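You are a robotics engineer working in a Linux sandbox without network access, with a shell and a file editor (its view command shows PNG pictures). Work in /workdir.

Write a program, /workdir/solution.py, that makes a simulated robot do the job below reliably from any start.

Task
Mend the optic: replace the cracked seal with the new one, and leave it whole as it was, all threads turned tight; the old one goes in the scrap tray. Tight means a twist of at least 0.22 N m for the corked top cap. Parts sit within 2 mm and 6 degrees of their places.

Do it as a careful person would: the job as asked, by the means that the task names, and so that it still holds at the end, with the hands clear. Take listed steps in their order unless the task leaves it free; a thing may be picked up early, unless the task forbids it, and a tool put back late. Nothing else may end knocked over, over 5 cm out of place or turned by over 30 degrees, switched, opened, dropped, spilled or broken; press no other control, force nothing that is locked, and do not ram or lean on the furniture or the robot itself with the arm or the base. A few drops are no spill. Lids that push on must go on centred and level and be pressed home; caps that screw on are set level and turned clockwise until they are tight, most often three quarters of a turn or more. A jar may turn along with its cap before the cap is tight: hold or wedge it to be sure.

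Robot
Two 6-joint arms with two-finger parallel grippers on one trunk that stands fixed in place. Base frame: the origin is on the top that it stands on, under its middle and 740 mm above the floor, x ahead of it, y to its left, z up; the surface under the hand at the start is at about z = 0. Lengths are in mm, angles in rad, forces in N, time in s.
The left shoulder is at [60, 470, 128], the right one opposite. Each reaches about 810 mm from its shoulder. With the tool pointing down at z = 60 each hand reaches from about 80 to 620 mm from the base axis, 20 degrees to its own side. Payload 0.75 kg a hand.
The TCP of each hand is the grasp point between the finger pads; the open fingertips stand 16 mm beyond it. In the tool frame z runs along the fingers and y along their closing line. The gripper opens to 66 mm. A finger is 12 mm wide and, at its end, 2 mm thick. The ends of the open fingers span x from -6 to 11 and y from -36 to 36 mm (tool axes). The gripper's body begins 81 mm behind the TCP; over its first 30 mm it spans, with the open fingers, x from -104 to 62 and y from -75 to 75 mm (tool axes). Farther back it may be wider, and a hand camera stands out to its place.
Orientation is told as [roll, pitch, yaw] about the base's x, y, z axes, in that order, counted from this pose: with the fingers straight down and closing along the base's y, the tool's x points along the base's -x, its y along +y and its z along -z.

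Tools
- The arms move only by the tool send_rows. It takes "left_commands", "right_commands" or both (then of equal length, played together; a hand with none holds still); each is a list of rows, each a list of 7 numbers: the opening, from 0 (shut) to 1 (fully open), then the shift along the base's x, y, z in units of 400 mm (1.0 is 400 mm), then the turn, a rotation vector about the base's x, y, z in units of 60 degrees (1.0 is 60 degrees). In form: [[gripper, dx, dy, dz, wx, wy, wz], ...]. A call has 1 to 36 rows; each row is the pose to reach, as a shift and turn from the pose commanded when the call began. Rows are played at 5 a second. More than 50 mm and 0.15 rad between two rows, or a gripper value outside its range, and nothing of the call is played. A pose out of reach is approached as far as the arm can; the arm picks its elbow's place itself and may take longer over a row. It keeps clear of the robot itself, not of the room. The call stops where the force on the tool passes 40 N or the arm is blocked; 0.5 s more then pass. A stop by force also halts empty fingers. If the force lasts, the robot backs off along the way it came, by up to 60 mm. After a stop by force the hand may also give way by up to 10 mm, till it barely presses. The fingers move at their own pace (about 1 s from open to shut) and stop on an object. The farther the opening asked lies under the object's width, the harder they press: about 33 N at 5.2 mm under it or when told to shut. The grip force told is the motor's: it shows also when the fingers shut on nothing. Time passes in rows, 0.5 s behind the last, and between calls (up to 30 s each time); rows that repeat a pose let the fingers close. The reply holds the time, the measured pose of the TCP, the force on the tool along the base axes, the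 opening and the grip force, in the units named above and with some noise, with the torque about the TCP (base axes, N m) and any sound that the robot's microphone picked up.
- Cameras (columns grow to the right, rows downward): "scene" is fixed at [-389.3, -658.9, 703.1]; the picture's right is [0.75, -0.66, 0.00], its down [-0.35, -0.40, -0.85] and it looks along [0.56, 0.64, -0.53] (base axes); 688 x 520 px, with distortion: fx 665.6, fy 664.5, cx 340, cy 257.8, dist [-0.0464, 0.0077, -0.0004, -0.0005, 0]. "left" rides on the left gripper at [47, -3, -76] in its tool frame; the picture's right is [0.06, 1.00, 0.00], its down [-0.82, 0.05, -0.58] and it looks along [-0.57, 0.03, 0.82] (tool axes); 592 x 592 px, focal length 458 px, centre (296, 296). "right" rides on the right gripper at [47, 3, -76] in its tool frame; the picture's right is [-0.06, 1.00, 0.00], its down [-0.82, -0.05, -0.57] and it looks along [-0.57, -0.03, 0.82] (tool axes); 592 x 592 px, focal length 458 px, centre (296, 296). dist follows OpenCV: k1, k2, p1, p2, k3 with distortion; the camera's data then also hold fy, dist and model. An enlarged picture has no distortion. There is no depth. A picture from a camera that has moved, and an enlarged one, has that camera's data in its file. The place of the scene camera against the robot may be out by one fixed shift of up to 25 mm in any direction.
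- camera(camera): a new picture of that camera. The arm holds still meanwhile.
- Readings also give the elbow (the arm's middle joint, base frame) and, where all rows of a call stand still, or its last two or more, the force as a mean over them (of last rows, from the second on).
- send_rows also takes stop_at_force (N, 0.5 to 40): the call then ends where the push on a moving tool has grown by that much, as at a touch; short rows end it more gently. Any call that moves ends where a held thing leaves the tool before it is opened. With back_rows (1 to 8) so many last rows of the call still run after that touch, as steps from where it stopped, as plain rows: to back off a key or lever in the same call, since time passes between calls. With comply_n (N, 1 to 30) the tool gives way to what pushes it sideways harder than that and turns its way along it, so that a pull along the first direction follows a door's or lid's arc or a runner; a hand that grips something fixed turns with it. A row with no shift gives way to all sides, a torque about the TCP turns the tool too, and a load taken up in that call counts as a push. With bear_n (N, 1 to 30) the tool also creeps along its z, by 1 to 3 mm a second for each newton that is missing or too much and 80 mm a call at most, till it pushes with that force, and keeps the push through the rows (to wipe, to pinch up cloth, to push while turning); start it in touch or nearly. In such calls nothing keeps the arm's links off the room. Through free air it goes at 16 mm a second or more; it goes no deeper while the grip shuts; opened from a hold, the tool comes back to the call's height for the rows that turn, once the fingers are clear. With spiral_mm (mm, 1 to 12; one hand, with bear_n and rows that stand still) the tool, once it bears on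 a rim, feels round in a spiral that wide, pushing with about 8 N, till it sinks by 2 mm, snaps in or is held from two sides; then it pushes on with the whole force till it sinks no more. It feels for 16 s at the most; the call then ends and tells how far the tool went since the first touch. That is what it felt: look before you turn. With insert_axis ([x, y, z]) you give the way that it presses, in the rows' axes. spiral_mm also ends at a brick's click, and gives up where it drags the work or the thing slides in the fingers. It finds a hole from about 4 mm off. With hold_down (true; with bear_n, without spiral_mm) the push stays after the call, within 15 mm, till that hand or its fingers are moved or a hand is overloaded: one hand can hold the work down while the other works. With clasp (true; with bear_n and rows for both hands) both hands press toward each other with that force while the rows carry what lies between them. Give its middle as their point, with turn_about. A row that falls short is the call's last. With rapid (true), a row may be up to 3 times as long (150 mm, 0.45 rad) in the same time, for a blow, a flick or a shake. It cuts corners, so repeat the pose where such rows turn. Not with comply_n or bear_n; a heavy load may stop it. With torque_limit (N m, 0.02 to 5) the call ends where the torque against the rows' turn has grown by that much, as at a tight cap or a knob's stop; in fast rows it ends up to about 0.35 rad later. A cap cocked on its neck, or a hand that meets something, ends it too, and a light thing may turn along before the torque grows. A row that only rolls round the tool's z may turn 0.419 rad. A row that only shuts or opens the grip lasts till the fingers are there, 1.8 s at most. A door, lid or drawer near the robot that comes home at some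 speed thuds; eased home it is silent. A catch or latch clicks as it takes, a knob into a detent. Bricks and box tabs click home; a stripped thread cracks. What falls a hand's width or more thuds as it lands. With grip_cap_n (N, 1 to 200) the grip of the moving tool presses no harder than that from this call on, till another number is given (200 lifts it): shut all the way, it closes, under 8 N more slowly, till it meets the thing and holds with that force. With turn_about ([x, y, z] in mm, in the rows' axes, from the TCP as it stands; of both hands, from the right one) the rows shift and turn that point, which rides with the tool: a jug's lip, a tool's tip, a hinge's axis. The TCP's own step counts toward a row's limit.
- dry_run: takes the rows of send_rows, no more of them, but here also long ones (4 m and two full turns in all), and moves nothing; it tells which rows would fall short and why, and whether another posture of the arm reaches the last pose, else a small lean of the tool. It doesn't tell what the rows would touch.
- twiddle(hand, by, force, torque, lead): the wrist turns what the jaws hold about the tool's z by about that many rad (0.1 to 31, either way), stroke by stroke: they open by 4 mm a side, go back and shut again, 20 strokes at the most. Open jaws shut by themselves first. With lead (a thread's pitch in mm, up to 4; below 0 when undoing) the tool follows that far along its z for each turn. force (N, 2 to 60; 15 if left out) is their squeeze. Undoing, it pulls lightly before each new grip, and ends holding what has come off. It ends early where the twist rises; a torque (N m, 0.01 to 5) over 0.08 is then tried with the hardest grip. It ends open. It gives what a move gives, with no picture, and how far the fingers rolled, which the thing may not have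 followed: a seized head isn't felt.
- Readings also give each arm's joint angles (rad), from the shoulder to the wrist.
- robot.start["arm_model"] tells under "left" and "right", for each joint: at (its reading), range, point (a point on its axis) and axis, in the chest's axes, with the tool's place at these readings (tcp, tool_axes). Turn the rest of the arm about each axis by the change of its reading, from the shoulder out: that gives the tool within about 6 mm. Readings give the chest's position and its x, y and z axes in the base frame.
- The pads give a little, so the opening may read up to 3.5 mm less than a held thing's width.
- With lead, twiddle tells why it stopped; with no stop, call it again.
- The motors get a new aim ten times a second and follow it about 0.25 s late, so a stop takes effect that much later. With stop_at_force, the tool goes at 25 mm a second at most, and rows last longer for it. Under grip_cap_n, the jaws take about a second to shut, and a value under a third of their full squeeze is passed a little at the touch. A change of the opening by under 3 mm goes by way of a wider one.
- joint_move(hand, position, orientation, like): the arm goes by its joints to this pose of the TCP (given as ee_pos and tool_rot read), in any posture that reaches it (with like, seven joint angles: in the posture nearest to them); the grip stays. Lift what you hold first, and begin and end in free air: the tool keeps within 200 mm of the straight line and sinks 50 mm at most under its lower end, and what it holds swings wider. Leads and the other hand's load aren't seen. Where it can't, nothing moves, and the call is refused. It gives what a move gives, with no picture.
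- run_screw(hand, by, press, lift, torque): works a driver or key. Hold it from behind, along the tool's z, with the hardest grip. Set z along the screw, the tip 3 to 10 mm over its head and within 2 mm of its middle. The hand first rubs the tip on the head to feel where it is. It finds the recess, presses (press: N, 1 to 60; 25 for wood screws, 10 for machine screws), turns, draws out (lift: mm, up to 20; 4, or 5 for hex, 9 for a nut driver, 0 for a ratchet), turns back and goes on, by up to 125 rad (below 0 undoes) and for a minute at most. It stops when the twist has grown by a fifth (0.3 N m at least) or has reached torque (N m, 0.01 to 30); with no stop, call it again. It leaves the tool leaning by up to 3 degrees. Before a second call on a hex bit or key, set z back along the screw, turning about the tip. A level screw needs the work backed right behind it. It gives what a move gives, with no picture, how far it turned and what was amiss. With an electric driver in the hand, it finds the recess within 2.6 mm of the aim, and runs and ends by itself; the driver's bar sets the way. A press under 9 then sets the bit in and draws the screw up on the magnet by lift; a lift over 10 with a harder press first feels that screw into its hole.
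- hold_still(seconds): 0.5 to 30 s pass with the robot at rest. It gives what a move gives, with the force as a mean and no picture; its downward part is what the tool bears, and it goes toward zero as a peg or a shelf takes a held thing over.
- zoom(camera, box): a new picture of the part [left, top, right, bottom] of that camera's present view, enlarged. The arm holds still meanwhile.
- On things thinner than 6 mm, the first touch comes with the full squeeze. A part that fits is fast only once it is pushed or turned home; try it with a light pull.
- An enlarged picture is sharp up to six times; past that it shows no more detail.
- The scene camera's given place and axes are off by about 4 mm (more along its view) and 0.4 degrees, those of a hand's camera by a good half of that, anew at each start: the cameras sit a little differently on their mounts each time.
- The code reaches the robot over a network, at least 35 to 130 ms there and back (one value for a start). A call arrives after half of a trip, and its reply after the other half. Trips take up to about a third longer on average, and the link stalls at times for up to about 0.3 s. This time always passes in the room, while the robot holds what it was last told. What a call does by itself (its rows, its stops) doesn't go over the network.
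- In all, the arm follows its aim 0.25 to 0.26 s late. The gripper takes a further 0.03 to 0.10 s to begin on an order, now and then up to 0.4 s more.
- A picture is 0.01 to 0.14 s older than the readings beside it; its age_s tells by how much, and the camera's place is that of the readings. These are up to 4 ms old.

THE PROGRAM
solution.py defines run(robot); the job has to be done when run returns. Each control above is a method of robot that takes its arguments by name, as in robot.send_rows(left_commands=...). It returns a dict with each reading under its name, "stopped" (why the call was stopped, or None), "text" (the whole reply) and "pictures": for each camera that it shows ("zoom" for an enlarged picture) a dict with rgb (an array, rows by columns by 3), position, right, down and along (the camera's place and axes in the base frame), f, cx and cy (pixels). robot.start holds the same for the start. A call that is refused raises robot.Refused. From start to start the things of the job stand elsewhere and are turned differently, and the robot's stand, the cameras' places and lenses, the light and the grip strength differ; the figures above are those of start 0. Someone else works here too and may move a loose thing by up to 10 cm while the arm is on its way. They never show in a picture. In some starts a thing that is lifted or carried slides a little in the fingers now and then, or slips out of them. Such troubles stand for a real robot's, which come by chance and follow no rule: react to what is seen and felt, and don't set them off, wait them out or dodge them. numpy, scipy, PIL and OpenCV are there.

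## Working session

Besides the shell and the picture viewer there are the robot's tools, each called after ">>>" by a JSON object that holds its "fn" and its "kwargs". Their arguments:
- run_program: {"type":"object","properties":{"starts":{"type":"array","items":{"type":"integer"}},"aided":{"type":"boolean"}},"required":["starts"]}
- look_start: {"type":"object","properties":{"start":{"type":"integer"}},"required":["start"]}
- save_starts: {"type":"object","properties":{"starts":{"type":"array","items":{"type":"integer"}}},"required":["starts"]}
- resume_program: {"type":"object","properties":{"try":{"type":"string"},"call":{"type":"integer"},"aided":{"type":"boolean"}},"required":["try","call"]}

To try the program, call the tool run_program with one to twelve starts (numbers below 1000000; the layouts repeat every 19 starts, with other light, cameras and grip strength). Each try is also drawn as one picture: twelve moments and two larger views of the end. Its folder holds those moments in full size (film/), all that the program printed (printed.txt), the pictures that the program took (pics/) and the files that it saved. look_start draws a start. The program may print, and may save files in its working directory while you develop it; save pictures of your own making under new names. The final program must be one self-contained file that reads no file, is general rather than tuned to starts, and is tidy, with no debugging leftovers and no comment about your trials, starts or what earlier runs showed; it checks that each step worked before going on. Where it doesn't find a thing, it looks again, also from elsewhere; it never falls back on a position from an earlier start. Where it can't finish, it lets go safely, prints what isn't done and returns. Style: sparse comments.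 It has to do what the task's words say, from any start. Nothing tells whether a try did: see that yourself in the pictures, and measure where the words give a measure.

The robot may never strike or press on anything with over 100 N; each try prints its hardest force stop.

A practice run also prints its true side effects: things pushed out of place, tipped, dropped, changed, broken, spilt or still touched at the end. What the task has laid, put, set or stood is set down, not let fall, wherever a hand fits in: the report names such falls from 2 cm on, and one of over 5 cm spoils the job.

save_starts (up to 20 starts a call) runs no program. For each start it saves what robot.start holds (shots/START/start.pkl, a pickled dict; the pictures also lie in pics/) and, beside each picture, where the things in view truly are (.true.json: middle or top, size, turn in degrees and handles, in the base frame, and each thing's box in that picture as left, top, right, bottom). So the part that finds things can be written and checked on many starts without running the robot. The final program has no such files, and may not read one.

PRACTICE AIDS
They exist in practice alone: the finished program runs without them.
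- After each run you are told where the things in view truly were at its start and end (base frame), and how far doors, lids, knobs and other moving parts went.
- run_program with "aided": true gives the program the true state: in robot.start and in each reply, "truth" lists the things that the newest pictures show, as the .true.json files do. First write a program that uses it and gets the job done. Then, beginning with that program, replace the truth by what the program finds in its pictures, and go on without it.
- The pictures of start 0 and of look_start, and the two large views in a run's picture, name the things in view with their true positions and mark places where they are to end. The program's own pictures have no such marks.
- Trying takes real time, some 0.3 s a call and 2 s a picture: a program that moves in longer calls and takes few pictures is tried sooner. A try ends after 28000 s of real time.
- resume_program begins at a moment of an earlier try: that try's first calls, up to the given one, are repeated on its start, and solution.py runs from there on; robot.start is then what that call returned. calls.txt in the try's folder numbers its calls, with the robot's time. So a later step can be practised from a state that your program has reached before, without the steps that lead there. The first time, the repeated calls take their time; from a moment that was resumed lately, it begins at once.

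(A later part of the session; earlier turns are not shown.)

```bash
cd /workdir && sed -n 1,430p solution.py
```

```text
"""Mend the spirit optic: cap, tube and cracked seal come off; new seal, tube and cap go on.

The hand cameras measure everything by fitting edge models. Each fit also refines the joint
offsets of the arm, so that poses can be told in the true frame. Lengths are in mm.
"""
import cv2
import numpy as np
from scipy.spatial.transform import Rotation

inv = np.linalg.inv
norm = np.linalg.norm
DOWN = np.diag([-1., 1., -1.])


# Geometry

def spin(rotvec):
    return Rotation.from_rotvec(rotvec).as_matrix()


def unit(v):
    return v / norm(v, axis=-1, keepdims=True)


def wrap(angle):
    return (angle + np.pi) % (2 * np.pi) - np.pi


def pose(R=np.eye(3), p=(0, 0, 0)):
    T = np.eye(4)
    T[:3, :3], T[:3, 3] = R, p
    return T


def pose_of_axes(axes, p):
    return pose(Rotation.from_matrix(np.array(axes).T).as_matrix(), p)


def upright(p, yaw=0.):
    return pose(spin([0, 0, yaw]), p)


def heading(T):
    return np.arctan2(-T[0, 1], T[1, 1])


def lean(T):
    return np.arccos(np.clip(T[2, 2], -1, 1))


def carry(T, points):
    return np.asarray(points, float) @ T[:3, :3].T + T[:3, 3]


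def diff(A, B):
    return np.r_[A[:3, 3] - B[:3, 3], Rotation.from_matrix(A[:3, :3] @ B[:3, :3].T).as_rotvec()]


def shifted(T, d):
    return pose(spin(d[3:]) @ T[:3, :3], T[:3, 3] + d[:3])


def raised(T, dz):
    return pose(p=(0, 0, dz)) @ T


def apart(A, B):
    return norm(A[:2, 3] - B[:2, 3])


def circle(r, z, n=12):
    a = np.arange(n) * 2 * np.pi / n
    return np.c_[r * np.cos(a), r * np.sin(a), np.full(n, z)]


def oblong(x, y, z, n):
    return (circle(1.42, z, n) * [x, y, 1]).clip([-x, -y, z], [x, y, z])


def disc(radius):
    return cv2.getStructuringElement(cv2.MORPH_ELLIPSE, (2 * radius + 1,) * 2)


# Pictures

def tones(rgb):
    """Brightness, greenness and warmth, on a log scale."""
    return cv2.transform(cv2.log(rgb + 8), np.array([[1 / 3, 1 / 3, 1 / 3], [-.5, 1, -.5], [1, 0, -1]]))


def sample(image, u):
    u = u.astype(np.float32)
    return cv2.remap(image, u[..., 0], u[..., 1], cv2.INTER_LINEAR)


def colour_maps(image):
    t = tones(cv2.GaussianBlur(image, (0, 0), 1))
    bright = t[::4, ::4][t[::4, ::4, 0] >= np.median(t[::4, ::4, 0])]
    table = np.median(bright[bright[:, 1] > np.percentile(bright[:, 1], 95) - .05], 0)
    light, green, warm = np.moveaxis(t - table, -1, 0)
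    maps = {'table': (green > -.05) & (abs(warm) < .2) & (light > -1.1),
            'red': (green < -.35) & (warm > .4),
            'brown': (green > -.3) & (warm > .3),
            'blue': warm < -.55,
            'dark': (light < -.7) & (abs(warm) < .4),
            'glass': (green + warm / 2 < -.04) & (abs(warm + .17) < .18) & (abs(light + .6) < .42)}
    maps['pale'] = ~maps['table'] & (light > -.8) & (abs(warm) < .3)
    return {name: m.astype(np.float32) for name, m in maps.items()}


class View:
    """A hand camera's picture with the joint readings at which it was taken."""

    def __init__(self, arm, picture):
        self.arm, self.q = arm, arm.q
        self.f = picture['f']
        self.centre = np.array([picture['cx'], picture['cy']]) - .5
        self.image = cv2.GaussianBlur(picture['rgb'].astype(np.float32), (0, 0), .7)
        self.colours = colour_maps(self.image)
        self.clear = np.ones(self.image.shape[:2], np.float32)

    @property
    def pose(self):
        return self.arm.fk(self.q + self.arm.offset) @ self.arm.mount

    def pixels(self, points):
        return self.f * points[..., :2] / np.maximum(points[..., 2:], 1) + self.centre

    def hide(self, points):
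        """Mask what lies behind these points of the tool frame."""
        u = self.pixels(carry(inv(self.arm.mount), points))
        cv2.fillConvexPoly(self.clear, cv2.convexHull(u.astype(np.int32)), 0.)

    def colour_at(self, name, grid, offsets=((0, 0, 0),)):
        """For each grid point, the share of the points so offset from it that show this colour."""
        T, image = inv(self.pose), self.colours[name] * self.clear
        x, y, z = np.float32(np.moveaxis(carry(T, grid), -1, 0).copy())
        cx, cy = map(float, self.centre)
        total = 0
        for dx, dy, dz in np.float32(offsets @ T[:3, :3].T):
            scale = float(self.f) / np.maximum(z + dz, 1)
            total += cv2.remap(image, (x + dx) * scale + cx, (y + dy) * scale + cy, cv2.INTER_LINEAR)
        return total / len(offsets)

    def candidates(self, probes, grid, yaw=0., least=.15):
        """The best matches (worth, pose) of a pattern of coloured probe points, turned by yaw."""
        score = np.ones(grid.shape[:2])
        for name, points, weight in probes:
            score *= 1 - weight + weight * self.colour_at(name, grid, points @ spin([0, 0, yaw]).T)
        score = cv2.GaussianBlur(score, (0, 0), 1)
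        found = []
        while len(found) < 3 and score.max() > least:
            p = grid.reshape(-1, 3)[score.argmax()]
            found.append((score.max(), upright(p, yaw)))
            score[norm(grid - p, axis=-1) < 40] = 0
        return found


# Edge models. A row holds a point, its tangent, its outward normal, the mix of tones that rises
# outward there, and whether it is in sight from the eye.

DARK = np.array([2., 0, 0])
METAL = np.array([0, 10., 0])
BROWN = np.array([0, 1.5, -3.])
BLUE = np.array([0, 0, 3.])
GLASS = np.array([0, 16., 4.])
RED = np.array([0, 2., -.5])


def ring(r, z, tone, eye, side=0, n=48):
    P, N = circle(r, z, n), circle(1, 0, n)
    return np.c_[P, -N[:, 1], N[:, 0], N[:, 2], N, np.tile(tone, (n, 1)), np.sum((eye - P) * N, 1) * side >= 0]


def line(a, b, normal, tone, n, seen=True):
    a, b = np.array(a, float), np.array(b, float)
    t = (np.arange(n)[:, None] + .5) / n
    return np.c_[a + t * (b - a), np.tile(np.r_[unit(b - a), normal, tone, seen], (n, 1))]


def outline(r0, z0, r1, z1, tone, eye, n, flank):
    side = 1 if eye[2] > z0 else -1
    edges = [ring(r0, z0, tone, eye, side, n), ring(r1, z1, tone, eye, -1 if eye[2] > z1 else 1, n)]
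    k = (r0 + (r1 - r0) * (eye[2] - z0) / (z1 - z0)) / norm(eye[:2])
    for sign in (-1, 1):
        a = np.arctan2(eye[1], eye[0]) + sign * np.arccos(np.clip(k, -1, 1))
        N = np.array([np.cos(a), np.sin(a), 0])
        edges.append(line(N * r0 + [0, 0, z0], N * r1 + [0, 0, z1], N, tone, flank, abs(k) < .95))
    return np.vstack(edges)


def bore(r, z0, z1, tone, eye):
    edges = np.vstack([ring(r, z0, -tone, eye), ring(r, z1, -tone, eye)])
    P = edges[:, :3]
    other_end = P + ((z0 + z1 - 2 * P[:, 2]) / (eye[2] - P[:, 2]))[:, None] * (eye - P)
    edges[:, 12] = norm(other_end[:, :2], axis=1) < r - .5
    return edges


def behind(edges, eye, solids):
    """Hide the edges behind upright cylinders (x, radius, bottom, top)."""
    P = edges[:, :3]
    for x, r, z0, z1 in solids:
        for z in np.linspace(z0, z1, 6):
            t = (z - P[:, 2]) / (eye[2] - P[:, 2])
            Q = P + t[:, None] * (eye - P)
            edges[(z > P[:, 2] + .5) & (t < 1) & (np.hypot(Q[:, 0] - x, Q[:, 1]) < r), 12] = 0
    return edges


def cap_edges(eye):
    edges = np.vstack([outline(22, .5, 22.55, 14.7, DARK, eye, 72, 6), ring(21.8, 14.7, DARK, eye, 1, 32),
                       outline(10.65, 14.7, 8.85, 39.2, BROWN, eye, 36, 6)])
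    return behind(edges, eye, [(0, 8.5, 18, 39)])


def tube_edges(eye):
    return np.vstack([outline(20.1, 0, 20.1, 42, GLASS, eye, 64, 10), bore(16.85, 0, 42, GLASS, eye)])


def seal_edges(tone):
    return lambda eye: np.vstack([outline(21.6, -.2, 21.6, 7.3, tone, eye, 64, 2), bore(13.7, 0, 11, tone, eye)])


def tray_edges(eye):
    edges = []
    for N, out, side in (([1, 0, 0], 68.8, 42), ([-1, 0, 0], 68.8, 42), ([0, 1, 0], 48.8, 62), ([0, -1, 0], 48.8, 62)):
        N = np.array(N)
        middle = N * (out - 6) if eye @ N > out + .2 * eye[2] else N * out + [0, 0, 28]
        along = np.cross(N, [0, 0, side])
        edges.append(line(middle - along, middle + along, N, RED, 36))
    return np.vstack(edges)


def optic_edges(seal, tube, cap, whole):
    """The fixed stand of the optic, as far as the parts on it leave it in sight."""
    def edges(eye):
        rows = [line([x, -51, 5.9], [x, 51, 5.9], [np.sign(x), 0, 0], METAL, 30) for x in (-38.85, 59.2)]
        rows += [line([-36, y, 5.9], [56, y, 5.9], [0, np.sign(y), 0], METAL, 30) for y in (-54.15, 54.15)]
        rows.append(ring(21, 47.4, DARK, eye, 1))
        solids = [(0, 19.5, 48, 70), (44, 15, 6, 60), (28, 14, 48, 60)]
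        if seal:
            solids.append((0, 20, 70, 77))
        else:
            rows.append(ring(21.15, 69.7, DARK, eye, -1))
        if tube:
            solids.append((0, 20.3, 78, 120))
        else:
            rows.append(ring(9.95, 81.6, -DARK, eye))
            solids += [(0, 8, 86, 88), (0, 6, 88, 131)]
        if cap:
            solids += [(0, 21, 121, 137), (0, 8.5, 138, 159)]
        if whole:
            rows.append(cap_edges(eye - [0, 0, 120]) + 120 * np.eye(13)[2])
        return behind(np.vstack(rows), eye, solids)
    return edges


def finger_edges(eye):
    rows = []
    for s in (-1, 1):
        y = 32.9 * s
        rows += [line([8.5, y, 16], [.1, y, 16], [0, -s, 0], DARK, 14),
                 line([-.9, y, 16], [-5.95, y, -14], [-1, -s, 0], DARK, 21)[1:],
                 line([9.45, y, 16], [14.05, y + 6.65 * s, -4], [1, 0, 1], DARK, 21)[1:]]
    return np.vstack(rows)


def find_edges(view, T, edges, reach, any_tone):
    """Search across each model edge; gives the pixels found, their normals, weights and visibility."""
    P = carry(T, edges[:, :3])
    u = view.pixels(P)
    tangent = unit(view.pixels(carry(T, edges[:, :3] + .01 * edges[:, 3:6])) - u + 1e-12)
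    normal = np.c_[-tangent[:, 1], tangent[:, 0]]
    normal *= np.sign(np.sum(normal * (view.pixels(carry(T, edges[:, :3] + .01 * edges[:, 6:9])) - u), 1))[:, None]
    s = np.arange(-reach - 4, reach + 4.01, .5)
    across = u[:, None] + s[None, :, None] * normal[:, None]
    rgb = sum(sample(view.image, across + o * tangent[:, None]) for o in (-1.5, 0, 1.5)) / 3
    level = tones(rgb)
    change = (level[:, 11:-5] - level[:, 5:-11]) * (sample(view.clear, across) > .99)[:, 8:-8, None]
    rise = norm(change * [2, 6, 4], axis=-1) if any_tone else np.einsum('ijk,ik->ij', change, edges[:, 9:12])
    best = np.argmax((np.minimum(rise, 1.5) + .05 * rise) * np.exp(-.5 * (s[8:-8] / reach) ** 2), 1)
    rows = np.arange(len(edges))
    strength = np.clip(rise[rows, best] / .4, 0, 1) ** 2
    step = rgb[rows, best + 12] - rgb[rows, best + 4]
    slope = np.einsum('ijk,ik->ij', np.gradient(rgb, axis=1), step).clip(1e-6) ** 2
    d = s[best + 8]
    for _ in range(4):
        k = slope * np.exp(-.5 * ((s - d[:, None]) / 1.2) ** 2)
        d = k @ s / k.sum(1)
    inside = np.all((u > 5) & (u < np.array(view.clear.shape[::-1]) - 6), 1)
    seen = inside & (P[:, 2] > 1) & (edges[:, 12] > 0) & (sample(view.clear, u[None])[0] > .5)
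    return u + normal * d[:, None], normal, strength * seen, seen


def fit(view, guess, model, sigma, reach=20, pivot=(0, 0, 0), any_ground=False):
    """Fit a model's pose in the camera frame; gives it, the share of edges matched, and its information."""
    T, x, prior = guess, np.zeros(6), 4 / np.square(sigma)
    for window in [r for r in (45, 30, 20, 12, 8, 5, 3, 3) if r <= reach]:
        edges = model(inv(T)[:3, 3])
        target, normal, weight, seen = find_edges(view, T, edges, window, any_ground and window < 8)
        for k in range(4):
            P = carry(T, edges[:, :3])
            depth = np.maximum(P[:, 2:], 1)
            miss = np.sum((target - view.pixels(P)) * normal, 1)
            pull = np.c_[normal, -np.sum(normal * P[:, :2], 1, keepdims=True) / depth] * view.f / depth @ guess[:3, :3]
            J = np.c_[pull, np.cross(carry(inv(guess), P) - pivot - x[:3], pull)]
            w = weight / (1 + (miss / max(.8, window / (2 + 2 * k))) ** 2) ** 1.5
            x += np.linalg.solve(J.T @ (J * w[:, None]) + np.diag(prior), J.T @ (w * miss) - prior * x)
            R = spin(x[3:])
            T = guess @ pose(R, x[:3] + pivot - R @ pivot)
    score = np.sum((abs(miss) < 1.5) & (weight > .3)) / max(60, seen.sum())
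    J = np.c_[pull @ R, np.cross(edges[:, :3], pull @ R)]
    return T, score, J.T @ (J * w[:, None]) / 4


def refit(view, guess, model, sigma, pivot, shifts):
    """Fit a part against any background, trying these shifts from the guess unless it is plainly there."""
    best = fit(view, guess, model, sigma, 5, pivot, True)
    for d in np.array([np.zeros(6), *shifts]):
        if best[1] > .85:
            break
        start = guess @ shifted(pose(p=pivot), d) @ pose(p=-np.array(pivot))
        for reach in (5, 20):
            result = fit(view, start, model, sigma, reach, pivot, True)
            best = result if result[1] > best[1] + .03 else best
    return best[:2]


# The arms

JOINTS = [0, 1, 3, 4, 5, 6]
SHOULDER, WRIST = np.eye(6)[1], np.eye(6)[5]
FINGER = np.array([[-1.5, -.5, 16.5], [10, -.5, 16.5], [10, 2.5, 16.5], [15, 9, -4], [24, 32, -25],
                   [27, 30, -60], [-15, 30, -60], [-15, -.5, -60]])


def plumb(T):
    """Where the tool would be if it hung straight down from the wrist."""
    return carry(T, [0, 0, -203]) - [0, 0, 203]


def backed(T, distance):
    return T @ pose(p=(0, 0, -distance))


class Slipped(Exception):
    """The held part has left the fingers."""


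class Stuck(Exception):
    """A step can't be finished."""


class Arm:
    """An arm whose joints have unknown offsets, and friction that the commands must cross."""

    def __init__(self, robot, name, offset):
        model = robot.start['arm_model'][name]
        chest = np.array(robot.start['chest position'])
        self.robot, self.name, self.offset = robot, name, offset
        self.zero = np.array(model['at'])[JOINTS]
        self.points = np.array(model['point'])[JOINTS] + chest
        self.axes = unit(np.array(model['axis'])[JOINTS])
        self.home = pose_of_axes(model['tool_axes'], model['tcp'] + chest)
        self.base = self.points[0, :2]
        self.side = np.sign(self.base[1])
        camera = robot.start['pictures'][name]
        self.mount = inv(self.home) @ pose_of_axes([camera[k] for k in ('right', 'down', 'along')], camera['position'])
        self.opening, self.part, self.in_hand = 1., None, None
        self.parked = self.gauged = self.grip_seen = False
        self.read(robot.start)
        self.command = self.fk(self.q + .6 * self.friction(self.q)[0])

    def chain(self, q):
        """The tool's pose and its Jacobian."""
        R, t, axes, points = np.eye(3), np.zeros(3), [], []
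        for axis, point, turn in zip(self.axes, self.points, spin(self.axes * (q - self.zero)[:, None])):
            axes.append(R @ axis)
            points.append(R @ point + t)
            R, t = R @ turn, t + R @ (point - turn @ point)
        T = pose(R, t) @ self.home
        return T, np.vstack([np.cross(axes, T[:3, 3] - points).T, np.transpose(axes)])

    def fk(self, q):
        return self.chain(q)[0]

    def ik(self, goal, q):
        q = np.array(q, float)
        for _ in range(40):
            T, J = self.chain(q)
            step = np.linalg.solve(J, diff(goal, T))
            q[5] = wrap(q[5] + step[5])
            q[:5] += step[:5] / max(1, abs(step[:5]).max() / .3)
            if abs(step).max() < 1e-4:
                break
        return q

    @property
    def pose(self):
        return self.fk(self.q + self.offset)

    def joints(self, goal):
        """The readings at which the tool is truly at the goal, drawn in to what the arm can reach."""
        p = plumb(goal)
        out = p[:2] - self.base
        goal = pose(p=np.r_[unit(out) * min(0, self.reach(p[2]) + 8 - norm(out)), 0]) @ goal
        q = self.ik(goal, self.q + self.offset) - self.offset
        q[5] = wrap(q[5])
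        return q

    @staticmethod
    def reach(z):
        """How far out the tool gets when it points down."""
        return np.sqrt(595 ** 2 - (z + 75) ** 2)

    def reaches(self, p):
        out = p[:2] - self.base
        way = self.base + np.linspace(0, 1, 30)[:, None] * out
        past_mast = np.hypot(np.maximum(way[:, 0], 0), way[:, 1]).min()
        return 150 < norm(out) < self.reach(p[2]) - 8 and past_mast > 55

    def bearing(self, p):
        """The yaw at which the last joint is in the middle of its range."""
        return np.arctan2(p[1] - self.base[1], p[0] - self.base[0])

    def polar(self, T):
        """Bearing, distance and height of the tool if it hung plumb, and its twist from that bearing."""
        p = plumb(T)
        return np.r_[self.bearing(p), norm(p[:2] - self.base), p[2], wrap(heading(T) - self.bearing(p))]
```

```bash
cd /workdir && sed -n 430,830p solution.py
```

```text
        return np.r_[self.bearing(p), norm(p[:2] - self.base), p[2], wrap(heading(T) - self.bearing(p))]

    def of_polar(self, bearing, distance, z, twist):
        return upright([*self.base, z], bearing) @ upright([distance, 0, 0], twist) @ pose(DOWN)

    def read(self, reply):
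        R = Rotation.from_euler('xyz', reply[self.name + '_tool_rot']).as_matrix() @ DOWN
        self.q = self.ik(pose(R, reply[self.name + '_ee_pos']), np.array(reply[self.name + '_joint angles'])[JOINTS])
        self.width = reply[self.name + '_width']
        self.twist = reply[self.name + '_moment'][2]

    def friction(self, q):
        """Middle and half-width of the band of commands within which each joint stays still."""
        sag = norm(self.fk(q)[:2, 3] - self.base) / 23
        return np.array([[0, -sag, -6, 0, 0, 0], [3.5, sag + 3, 9, 3.5, 4.5, 4]]) / 1000

    def rows(self, poses):
        steps = [diff(T, self.command) for T in poses]
        return {self.name + '_commands': [[self.opening, *map(float, np.r_[d[:3] / 400, d[3:] * 3 / np.pi])]
                                          for d in steps]}

    def play(self, poses, **options):
        """Command these poses in turn; False if the call was cut short."""
        self.parked, fine = False, [self.command]
        for T in poses:
            start, d = fine[-1], diff(T, fine[-1])
            n = int(max(norm(d[:3]) / 48, norm(d[3:]) / .145)) + 1
            fine += [shifted(start, d * (k + 1) / n) for k in range(n)]
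        for k in range(1, len(fine), 21):
            reply = self.robot.send_rows(**self.rows(fine[k:k + 21]), **options)
            self.read(reply)
            cut_short = reply['stopped'] or 'out of reach' in reply['text']
            self.command = self.fk(self.q) if cut_short else fine[k:k + 21][-1]
            if self.part and self.width < 30:
                raise Slipped
            if cut_short:
                return False
        return True

    def relax(self):
        return self.play([self.fk(self.q + self.friction(self.q)[0])])

    def follow(self, path):
        """Go through these readings, leading each joint by its friction, and learn from the miss."""
        start = q = self.q
        way, poses = np.zeros(6), []
        for aim in path:
            way, q = np.clip(way + (aim - q) / .003, -1, 1), aim
            middle, half = self.friction(q)
            poses.append(self.fk(q + middle + way * half))
        if not self.play(poses + poses[-1:] * 2 + [self.fk(q + middle)]):
            return False
        moved = (abs(way) > .5) | (abs(self.q - start) > .004)
        self.command = self.fk(q + middle - .5 * moved * np.clip(q - self.q, -.04, .04))
        return True

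    def route(self, goals, step=25):
        """Readings along straight lines through the goals; the last joint keeps within its range."""
        path = [self.q]
        for goal in goals:
            q, end = path[-1], self.joints(goal)
            start, turn = self.fk(q), (end - q) * WRIST
            d = diff(self.fk(end - turn), start)
            n = int(max(norm(d[:3]) / step, (norm(d[3:]) + norm(turn)) / .12)) + 1
            for k in range(1, n + 1):
                q = self.ik(shifted(start, d * k / n), q)
                path.append(q + turn * k / n)
        return path[1:]

    def move(self, *goals, step=25):
        return self.follow(self.route(goals, step))

    def swing(self, q, dz):
        """The turn of the shoulder alone that changes the height by dz."""
        return SHOULDER * dz / self.chain(q)[1][2, 1]

    def goto(self, goal, tolerance, above=0., step=25):
        """Stand about this far above the goal, such that the shoulder alone lowers the tool to it.

        The last millimetres are made with the wrist, which has the least friction.
        """
        aim = self.joints(goal) + self.offset
        aim = self.fk(aim + self.swing(aim, above))
        for _ in range(8):
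            q, height = self.q + self.offset, self.pose[2, 3] - goal[2, 3]
            landing, J = self.chain(q - self.swing(q, height))
            d = diff(goal, landing)
            if norm(d[:2]) > max(4, tolerance) or norm(d[3:]) > .03 or abs(height - above) > 12:
                if not self.move(aim, step=step):
                    return False
            elif not -3 < height - above < 5:
                self.creep(aim[2, 3])
            elif norm(d[:2]) > tolerance:
                self.follow([self.q + np.r_[0, 0, 0, np.linalg.solve(J[:2, 3:5], d[:2]), 0]])
            else:
                break
        return norm(d[:2]) < 2 * tolerance

    def creep(self, z, push=7):
        """Go to height z by the shoulder alone; False if it is held up with the command `push` ahead."""
        q, start, asked = self.q, self.pose[2, 3], -2.
        way = np.sign(z - start)
        middle, half = self.friction(q)
        edge = q + middle + half * np.sign(self.swing(q, way))
        for _ in range(14):
            left, lag = way * (z - self.pose[2, 3]), asked - way * (self.pose[2, 3] - start)
            if left < .7 or lag > push - .5:
                break
            asked += min(max(.7 * left, 1), push - lag, 8)
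            if not self.play([self.fk(edge + self.swing(q, way * asked))] * 3):
                break
        self.relax()
        return way * (z - self.pose[2, 3]) < 1.5

    def roll(self, angle, dz=0., **options):
        """Turn the last joint alone, clockwise as seen from above, and go dz along the fingers."""
        n = int(abs(angle) / .13) + 1
        d = np.r_[self.command[:3, 2] * dz, self.command[:3, 2] * angle]
        poses = [shifted(self.command, d * (k + 1) / n) for k in range(n)]
        return self.play(poses + poses[-1:], **options)

    def close(self, force):
        self.opening = 0.
        self.play([self.command] * 2, grip_cap_n=force)

    def open(self, opening=1.):
        self.opening, self.part = opening, None
        self.play([self.command] * 2)

    def can_play(self, way, also=()):
        """Whether the robot's own body leaves room for this way, and then for these poses."""
        path = self.route(way)
        path = path[::-(len(path) // 20 + 1)][::-1] + [self.joints(T) for T in also]
        return 'short' not in self.robot.dry_run(**self.rows(map(self.fk, path)))['text']

    def picture(self):
        return View(self, self.robot.camera(camera=self.name)['pictures'][self.name])

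    def mask_fingers(self, view):
        for side in (-1, 1):
            view.hide((FINGER + [0, self.width / 2, 0]) * [1, side, 1])
        return view

    def calibrate_mount(self):
        """Find how the camera sits from where it sees the open fingers."""
        view, sigma = View(self, self.robot.start['pictures'][self.name]), [5, 5, 5, .008, .008, .008]
        fits = [fit(view, raised(inv(self.mount), dz), finger_edges, sigma, 30, self.mount[:3, 3]) for dz in (-5, 0, 5)]
        T, score, _ = max(fits, key=lambda result: result[1])
        if score > .6:
            self.mount = inv(T)


# The things, and what the robot knows of them

STEM_TOP = 131
PITCH = 1.3
TURNS = 3.2
TIGHT = .45
DOUBT = np.diag(np.square([.04] * 12 + [100, 100, 1]))
CELL = 4
TABLE = np.stack(np.meshgrid(np.arange(-260., 540, CELL), np.arange(-480., 480, CELL), [0.]), -1)[:, :, 0]
MAST = [(0, 0, 50, 55), (0, 0, 40, 105)] + [(24 - .32 * z, 0, 24, z + 30) for z in range(110, 560, 30)]
HAND = np.array([(x, y * side, z) for side in (-1, 1) for x, y, z in (
    (4, 10, 16), (4, 36, 16), (16, 45, -10), (-5, 45, -10), (4, 58, -35), (18, 75, -81), (-18, 75, -81), (20, 45, -81),
    (-20, 45, -81), (-45, 22, -81), (-75, 22, -81), (-104, 14, -81), (62, 14, -70), (38, 20, -70))])
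PITCHES = [(0, 0), (.4, 35), (-.55, 45), (.62, 55), (-.85, 65)]
SLIDES = [(0, 0, dz, 0, tilt, 0) for dz, tilt in ((-4, 0), (0, .14), (0, -.14), (-8, 0), (3, 0))]
MISFITS = [(x, y, 1.5, -y / 35, x / 35, 0) for x, y, _ in circle(3.5, 0, 6)]
OPTIC_PROBES = [('brown', np.vstack([circle(5, 150, 4), circle(4, 158, 3)]), 1), ('dark', circle(17, 130, 8), 1),
                ('pale', circle(36, 6, 8), .8), ('table', circle(92, 0, 16), 1)]
TRAY_PROBES = [('red', oblong(60, 40, 24, 16), 1), ('table', oblong(80, 60, 20, 8), .6)]


class Thing:
    def __init__(self, name, edges, probes, radius, height, yaws=(0.,)):
        self.name, self.edges, self.probes, self.yaws = name, edges, probes, yaws
        self.radius, self.height = radius, height
        self.pose = None


class Part(Thing):
    """`seat` is its height on the optic, `lead` how far above that it first meets it, `hold` its place in the hand."""

    def __init__(self, name, edges, probes, radius, height, seat, lead, hold, squeeze):
        super().__init__(name, edges, probes + [('table', circle(34, 0), .6)], radius, height)
        self.seat, self.lead, self.hold, self.squeeze = seat, lead, pose(DOWN, hold), squeeze
        self.off = np.zeros(3)
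        self.hull = np.vstack([circle(radius + 1.5, -1), circle(radius + 1.5, height + 1)])

    def held(self, pitch):
        """Its place in a hand that is pitched about its fingertips."""
        tip = np.array([self.hold[0, 3], 0, 16])
        return pose(spin([0, -pitch, 0]), tip + [-4 * pitch, 0, 2.5 * abs(pitch)]) @ pose(p=-tip) @ self.hold


def seal(name, tone, colour, depth):
    return Part(name, seal_edges(tone), [(colour, circle(17.5, 7), 1)], 21.6, 11, 70, 9, (4, 0, depth), 20)


def depth_map(mask):
    return cv2.distanceTransform(mask, cv2.DIST_L2, 5) * CELL


def find_leaflet(bare, pale):
    """The middle of the edge from which the leaflet leans back, along its y; bare table lies on three sides."""
    evidence = np.float32(pale & ~bare) - bare
    around = np.stack(np.meshgrid(*[np.arange(-280., 281, CELL)] * 2), -1)
    matches = []
    for yaw in np.arange(90) * np.pi / 45:
        x, y = np.moveaxis(around @ spin([0, 0, yaw])[:2, :2], -1, 0)
        inside = np.minimum(y, 210 - abs(x))
        outline = np.sign(inside) * (abs(inside) < 25) * (y < 150)
        score = cv2.filter2D(evidence, -1, outline, borderType=cv2.BORDER_CONSTANT)
        matches.append((score.max(), upright(TABLE.reshape(-1, 3)[score.argmax()], yaw)))
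    return max(matches, key=lambda match: match[0])[1]


class Scene:
    def __init__(self, robot):
        self.belief = np.zeros(15)  # joint offsets left and right; x, y and yaw of the optic
        self.doubt = DOUBT.copy()
        self.arms = [Arm(robot, 'left', self.belief[:6]), Arm(robot, 'right', self.belief[6:12])]
        self.cap = Part('cap', cap_edges, [('brown', circle(4, 36, 5), 1), ('dark', circle(18, 12), 1)],
                        22.6, 39.2, 120, 11, (1.2, 0, 19.5), 25)
        self.tube = Part('tube', tube_edges, [('glass', np.vstack([circle(18, z, 8) for z in (8, 22, 38)]), 1)],
                         20.1, 42, 78, 3, (4, 0, 28), 22)
        self.old, self.new = seal('cracked seal', BROWN, 'brown', 18.7), seal('new seal', BLUE, 'blue', 17.3)
        self.tray = Thing('scrap tray', tray_edges, TRAY_PROBES, 80, 28, np.arange(10) * np.pi / 10)
        self.parts = [self.cap, self.tube, self.old, self.new]
        self.stack = [self.old, self.tube, self.cap]
        self.whole = True
        self.walls, self.open_table = np.zeros((0, 4)), None

    @property
    def optic(self):
        return upright([*self.belief[12:14], 0], self.belief[14])

    def stand_edges(self):
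        return optic_edges(self.old in self.stack or self.new in self.stack, self.tube in self.stack,
                           self.cap in self.stack, self.whole)

    def edges_at(self, thing, T):
        return seal_edges(-RED) if thing is self.old and self.in_tray(T) else thing.edges

    def learn(self, view, seen, info, resting=None):
        """Kalman update from a fit of the optic, or of a loose thing that rests level at a known height."""
        arm = view.arm
        own = slice(0, 6) if arm is self.arms[0] else slice(6, 12)
        told = [0, 1, 2, 3, 4, 5] if resting is None else [2, 3, 4]
        near = resting is None and norm(seen[:3, 3]) < 330

        def miss(x):
            thing = upright([x[12], x[13], 0], x[14]) if resting is None else resting
            return diff(inv(arm.fk(view.q + x[own]) @ arm.mount @ seen) @ thing, np.eye(4))[told]

        noise = inv(info + np.diag([1e-4] * 3 + [1] * 3))[np.ix_(told, told)]
        x = self.belief
        for _ in range(3):
            now = miss(x)
            J = np.transpose([(miss(x + d) - now) / 1e-5 for d in np.eye(15) * 1e-5])
            spread = inv(J @ self.doubt @ J.T + noise + J[:, own] @ J[:, own].T * (.001 if near else .006) ** 2)
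            surprise = now + J @ (self.belief - x)
            gain = self.doubt @ J.T @ spread
            x = self.belief - gain @ surprise
        if surprise @ spread @ surprise > 80:
            return False
        self.belief[:] = x
        self.doubt -= gain @ J @ self.doubt
        self.doubt[own, own] += np.eye(6) * .0005 ** 2
        return True

    def gauge(self, view):
        guess, edges = inv(view.pose) @ self.optic, self.stand_edges()
        best = fit(view, guess, edges, [4, 4, 4, .015, .015, .015], 12, (0, 0, 60))
        for p in [(0, 0, 0), *circle(12, 0, 6), *circle(24, 0, 10)]:
            if best[1] > .7 or any(p) and view.arm.pose[2, 3] < 150:
                break
            wide = fit(view, guess @ pose(p=p), edges, [12, 12, 15, .05, .05, .05], 30, (0, 0, 60))
            best = max(best, wide, key=lambda result: result[1])
        seen, score, info = best
        if score > .5 and self.learn(view, seen, info):
            return True
        if score > .75:  # a plain sight outweighs what was believed
            self.doubt += DOUBT / 4
            for arm in self.arms:
                arm.gauged = False
        return score > .75 and self.learn(view, seen, info)

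    def look(self, arm):
        """Take a picture, and measure the held part and the optic in it."""
        view = arm.mask_fingers(arm.picture())
        if arm.part:
            held = arm.pose @ arm.in_hand
            if apart(held, self.optic) < 10 and held[2, 3] < 110:
                stem = np.vstack([circle(8.5, held[2, 3] + 11), circle(6.5, STEM_TOP + 1)])
                view.hide(carry(inv(arm.pose) @ self.optic, stem))
            seen, score = refit(view, inv(arm.mount) @ arm.in_hand, self.edges_at(arm.part, arm.pose),
                                [2, .8, 3, .02, .04, .001], (0, 0, arm.part.hold[2, 3] - 12), SLIDES)
            arm.grip_seen = score > .5
            if arm.grip_seen:
                arm.in_hand = arm.mount @ seen
            view.hide(carry(arm.in_hand, arm.part.hull))
        if self.open_table is not None and apart(arm.pose, self.optic) < 70:
            arm.gauged = self.gauge(view)
        return view

    def find(self, views, thing):
        """Look for a loose thing on the table, first where it was; True if its pose is now known."""
        def guesses():
            if thing.pose is not None and thing is not self.tray:
                yield from ((view, thing.pose) for view in views)
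            places = [(worth, view, T) for view in views for yaw in thing.yaws
                      for worth, T in view.candidates(thing.probes, TABLE, yaw) if self.may_lie_at(thing, T)]
            yield from (place[1:] for place in sorted(places, key=lambda place: -place[0])[:12])

        sigma, best = [12, 12, 6, .03, .03, .3 if thing is self.tray else .001], (None, .5)
        for view, guess in guesses():
            result = fit(view, inv(view.pose) @ guess, self.edges_at(thing, guess), sigma, 30)
            best = (*result, view) if result[1] > best[1] else best
            if best[1] > .75:
                break
        if best[0] is None:
            return False
        seen, _, info, view = best
        found = view.pose @ seen
        if thing is self.tray or not self.in_tray(found):
            self.learn(view, seen, info, upright([*found[:2, 3], self.ground(found)], heading(found)))
        thing.pose = upright((view.pose @ seen)[:3, 3], heading(found))
        return True

    def may_lie_at(self, thing, T):
        others = [part.pose for part in self.loose(self.parts) if part is not thing and thing is not self.tray]
        on_wall = np.any((norm(self.walls[:, :2] - T[:2, 3], axis=1) < 12) & (self.walls[:, 3] > 55))
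        return not on_wall and all(apart(T, other) > 30 for other in others + [self.optic])

    def loose(self, things):
        held = [arm.part for arm in self.arms]
        return [thing for thing in things if thing.pose is not None and thing not in self.stack + held]

    def ground(self, T):
        """The height of the table or of the optic's foot plate."""
        x, y, _ = carry(inv(self.optic), T[:3, 3])
        return 6. * (abs(x - 10) < 50 and abs(y) < 55)

    def in_tray(self, T):
        return self.tray.pose is not None and np.all(abs(carry(inv(self.tray.pose), T[:3, 3])[:2]) < [50, 30])

    def find_optic(self, views):
        places = [(worth, view, inv(view.pose) @ T) for view in views
                  for worth, T in view.candidates(OPTIC_PROBES, TABLE, least=.1)[:1]]
        yaws = np.arange(12) * np.pi / 6
        for _, view, guess in sorted(places, key=lambda place: -place[0]):
            fits = [fit(view, guess @ upright(p, yaw), self.stand_edges(), [20, 20, 20, .08, .08, .3], 20, (0, 0, 100))
                    for yaw in yaws for p in [(0, 0, 0), *circle(12, 0, 4)]]
            seen, score, info = max(fits, key=lambda result: result[1])
            if score > .65:
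                if len(yaws) > 1:
                    self.belief[12:] = *(view.pose @ seen)[:2, 3], heading(view.pose @ seen)
                self.learn(view, seen, info)
                yaws = [self.belief[14]]
        return len(yaws) == 1

    def map_table(self, views):
        """Find the bare table and the leaflet, and take wide stretches of anything else for walls."""
        bare, pale = (np.max([view.colour_at(name, TABLE) for view in views], 0) > .5 for name in ('table', 'pale'))
        other = ~bare & (norm(TABLE - self.optic[:3, 3], axis=-1) > 85) & (norm(TABLE, axis=-1) > 85)
        other = cv2.morphologyEx(cv2.medianBlur(np.uint8(other), 7), cv2.MORPH_OPEN, disc(16))
        top = 3 * depth_map(other)
        x, y, _ = np.moveaxis(carry(inv(find_leaflet(bare, pale)), TABLE), -1, 0)
        top = np.where((abs(x) < 212) & (y > 0) & (y < 200), 25 + 1.4 * y, top * (top < 360))
        self.open_table = depth_map(cv2.medianBlur(np.uint8(bare & (top == 0)), 5))
        wall = top[::4, ::4] > 24
        self.walls = np.c_[TABLE[::4, ::4][wall][:, :2], np.full(wall.sum(), 10), top[::4, ::4][wall].clip(None, 270)]

    def obstacles(self, skip):
        """Upright cylinders: x, y, radius and top."""
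        found = MAST + [(*arm.base, 100, 130) for arm in self.arms]
        if 'optic' not in skip:
            stand = [(0, 23, 135), (0, 12, 165 if self.cap in self.stack else 0), (32, 24, 62)]
            found += [(*carry(self.optic, [x, 0, 0])[:2], r, top) for x, r, top in stand]
        if self.tray in skip:
            found += [(x, y, 4, self.tray.height) for x, y, _ in carry(self.tray.pose, oblong(64, 44, 0, 40))]
        found += [(*thing.pose[:2, 3], thing.radius, thing.height)
                  for thing in self.loose(self.parts + [self.tray]) if thing not in skip]
        return np.vstack([found, self.walls])

    def gaps(self, arm, hands, skip=()):
        """The gaps, sideways and upward, between the points of each hand pose and each obstacle."""
        points = np.vstack([HAND, carry(arm.in_hand, circle(22, 0, 8))]) if arm.part else HAND
        P = np.array([carry(hand, points) for hand in hands])[:, :, None]
        C = self.obstacles(skip)
        C = C[norm(C[:, None, :2] - np.array(hands)[:, :2, 3], axis=-1).min(1) < C[:, 2] + 170]
        return np.hypot(P[..., 0] - C[:, 0], P[..., 1] - C[:, 1]) - C[:, 2], P[..., 2] - C[:, 3]

    def room(self, arm, hands, skip=()):
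        return np.maximum(*self.gaps(arm, hands, skip)).min((1, 2), initial=60)

    def rate_yaws(self, arm, p, hold, skip):
        """The yaws with which a hand can work on a part at p, each with its room and its merit."""
        twists = np.linspace(-2.8, 2.8, 41)
        yaws = arm.bearing(p) + twists
```

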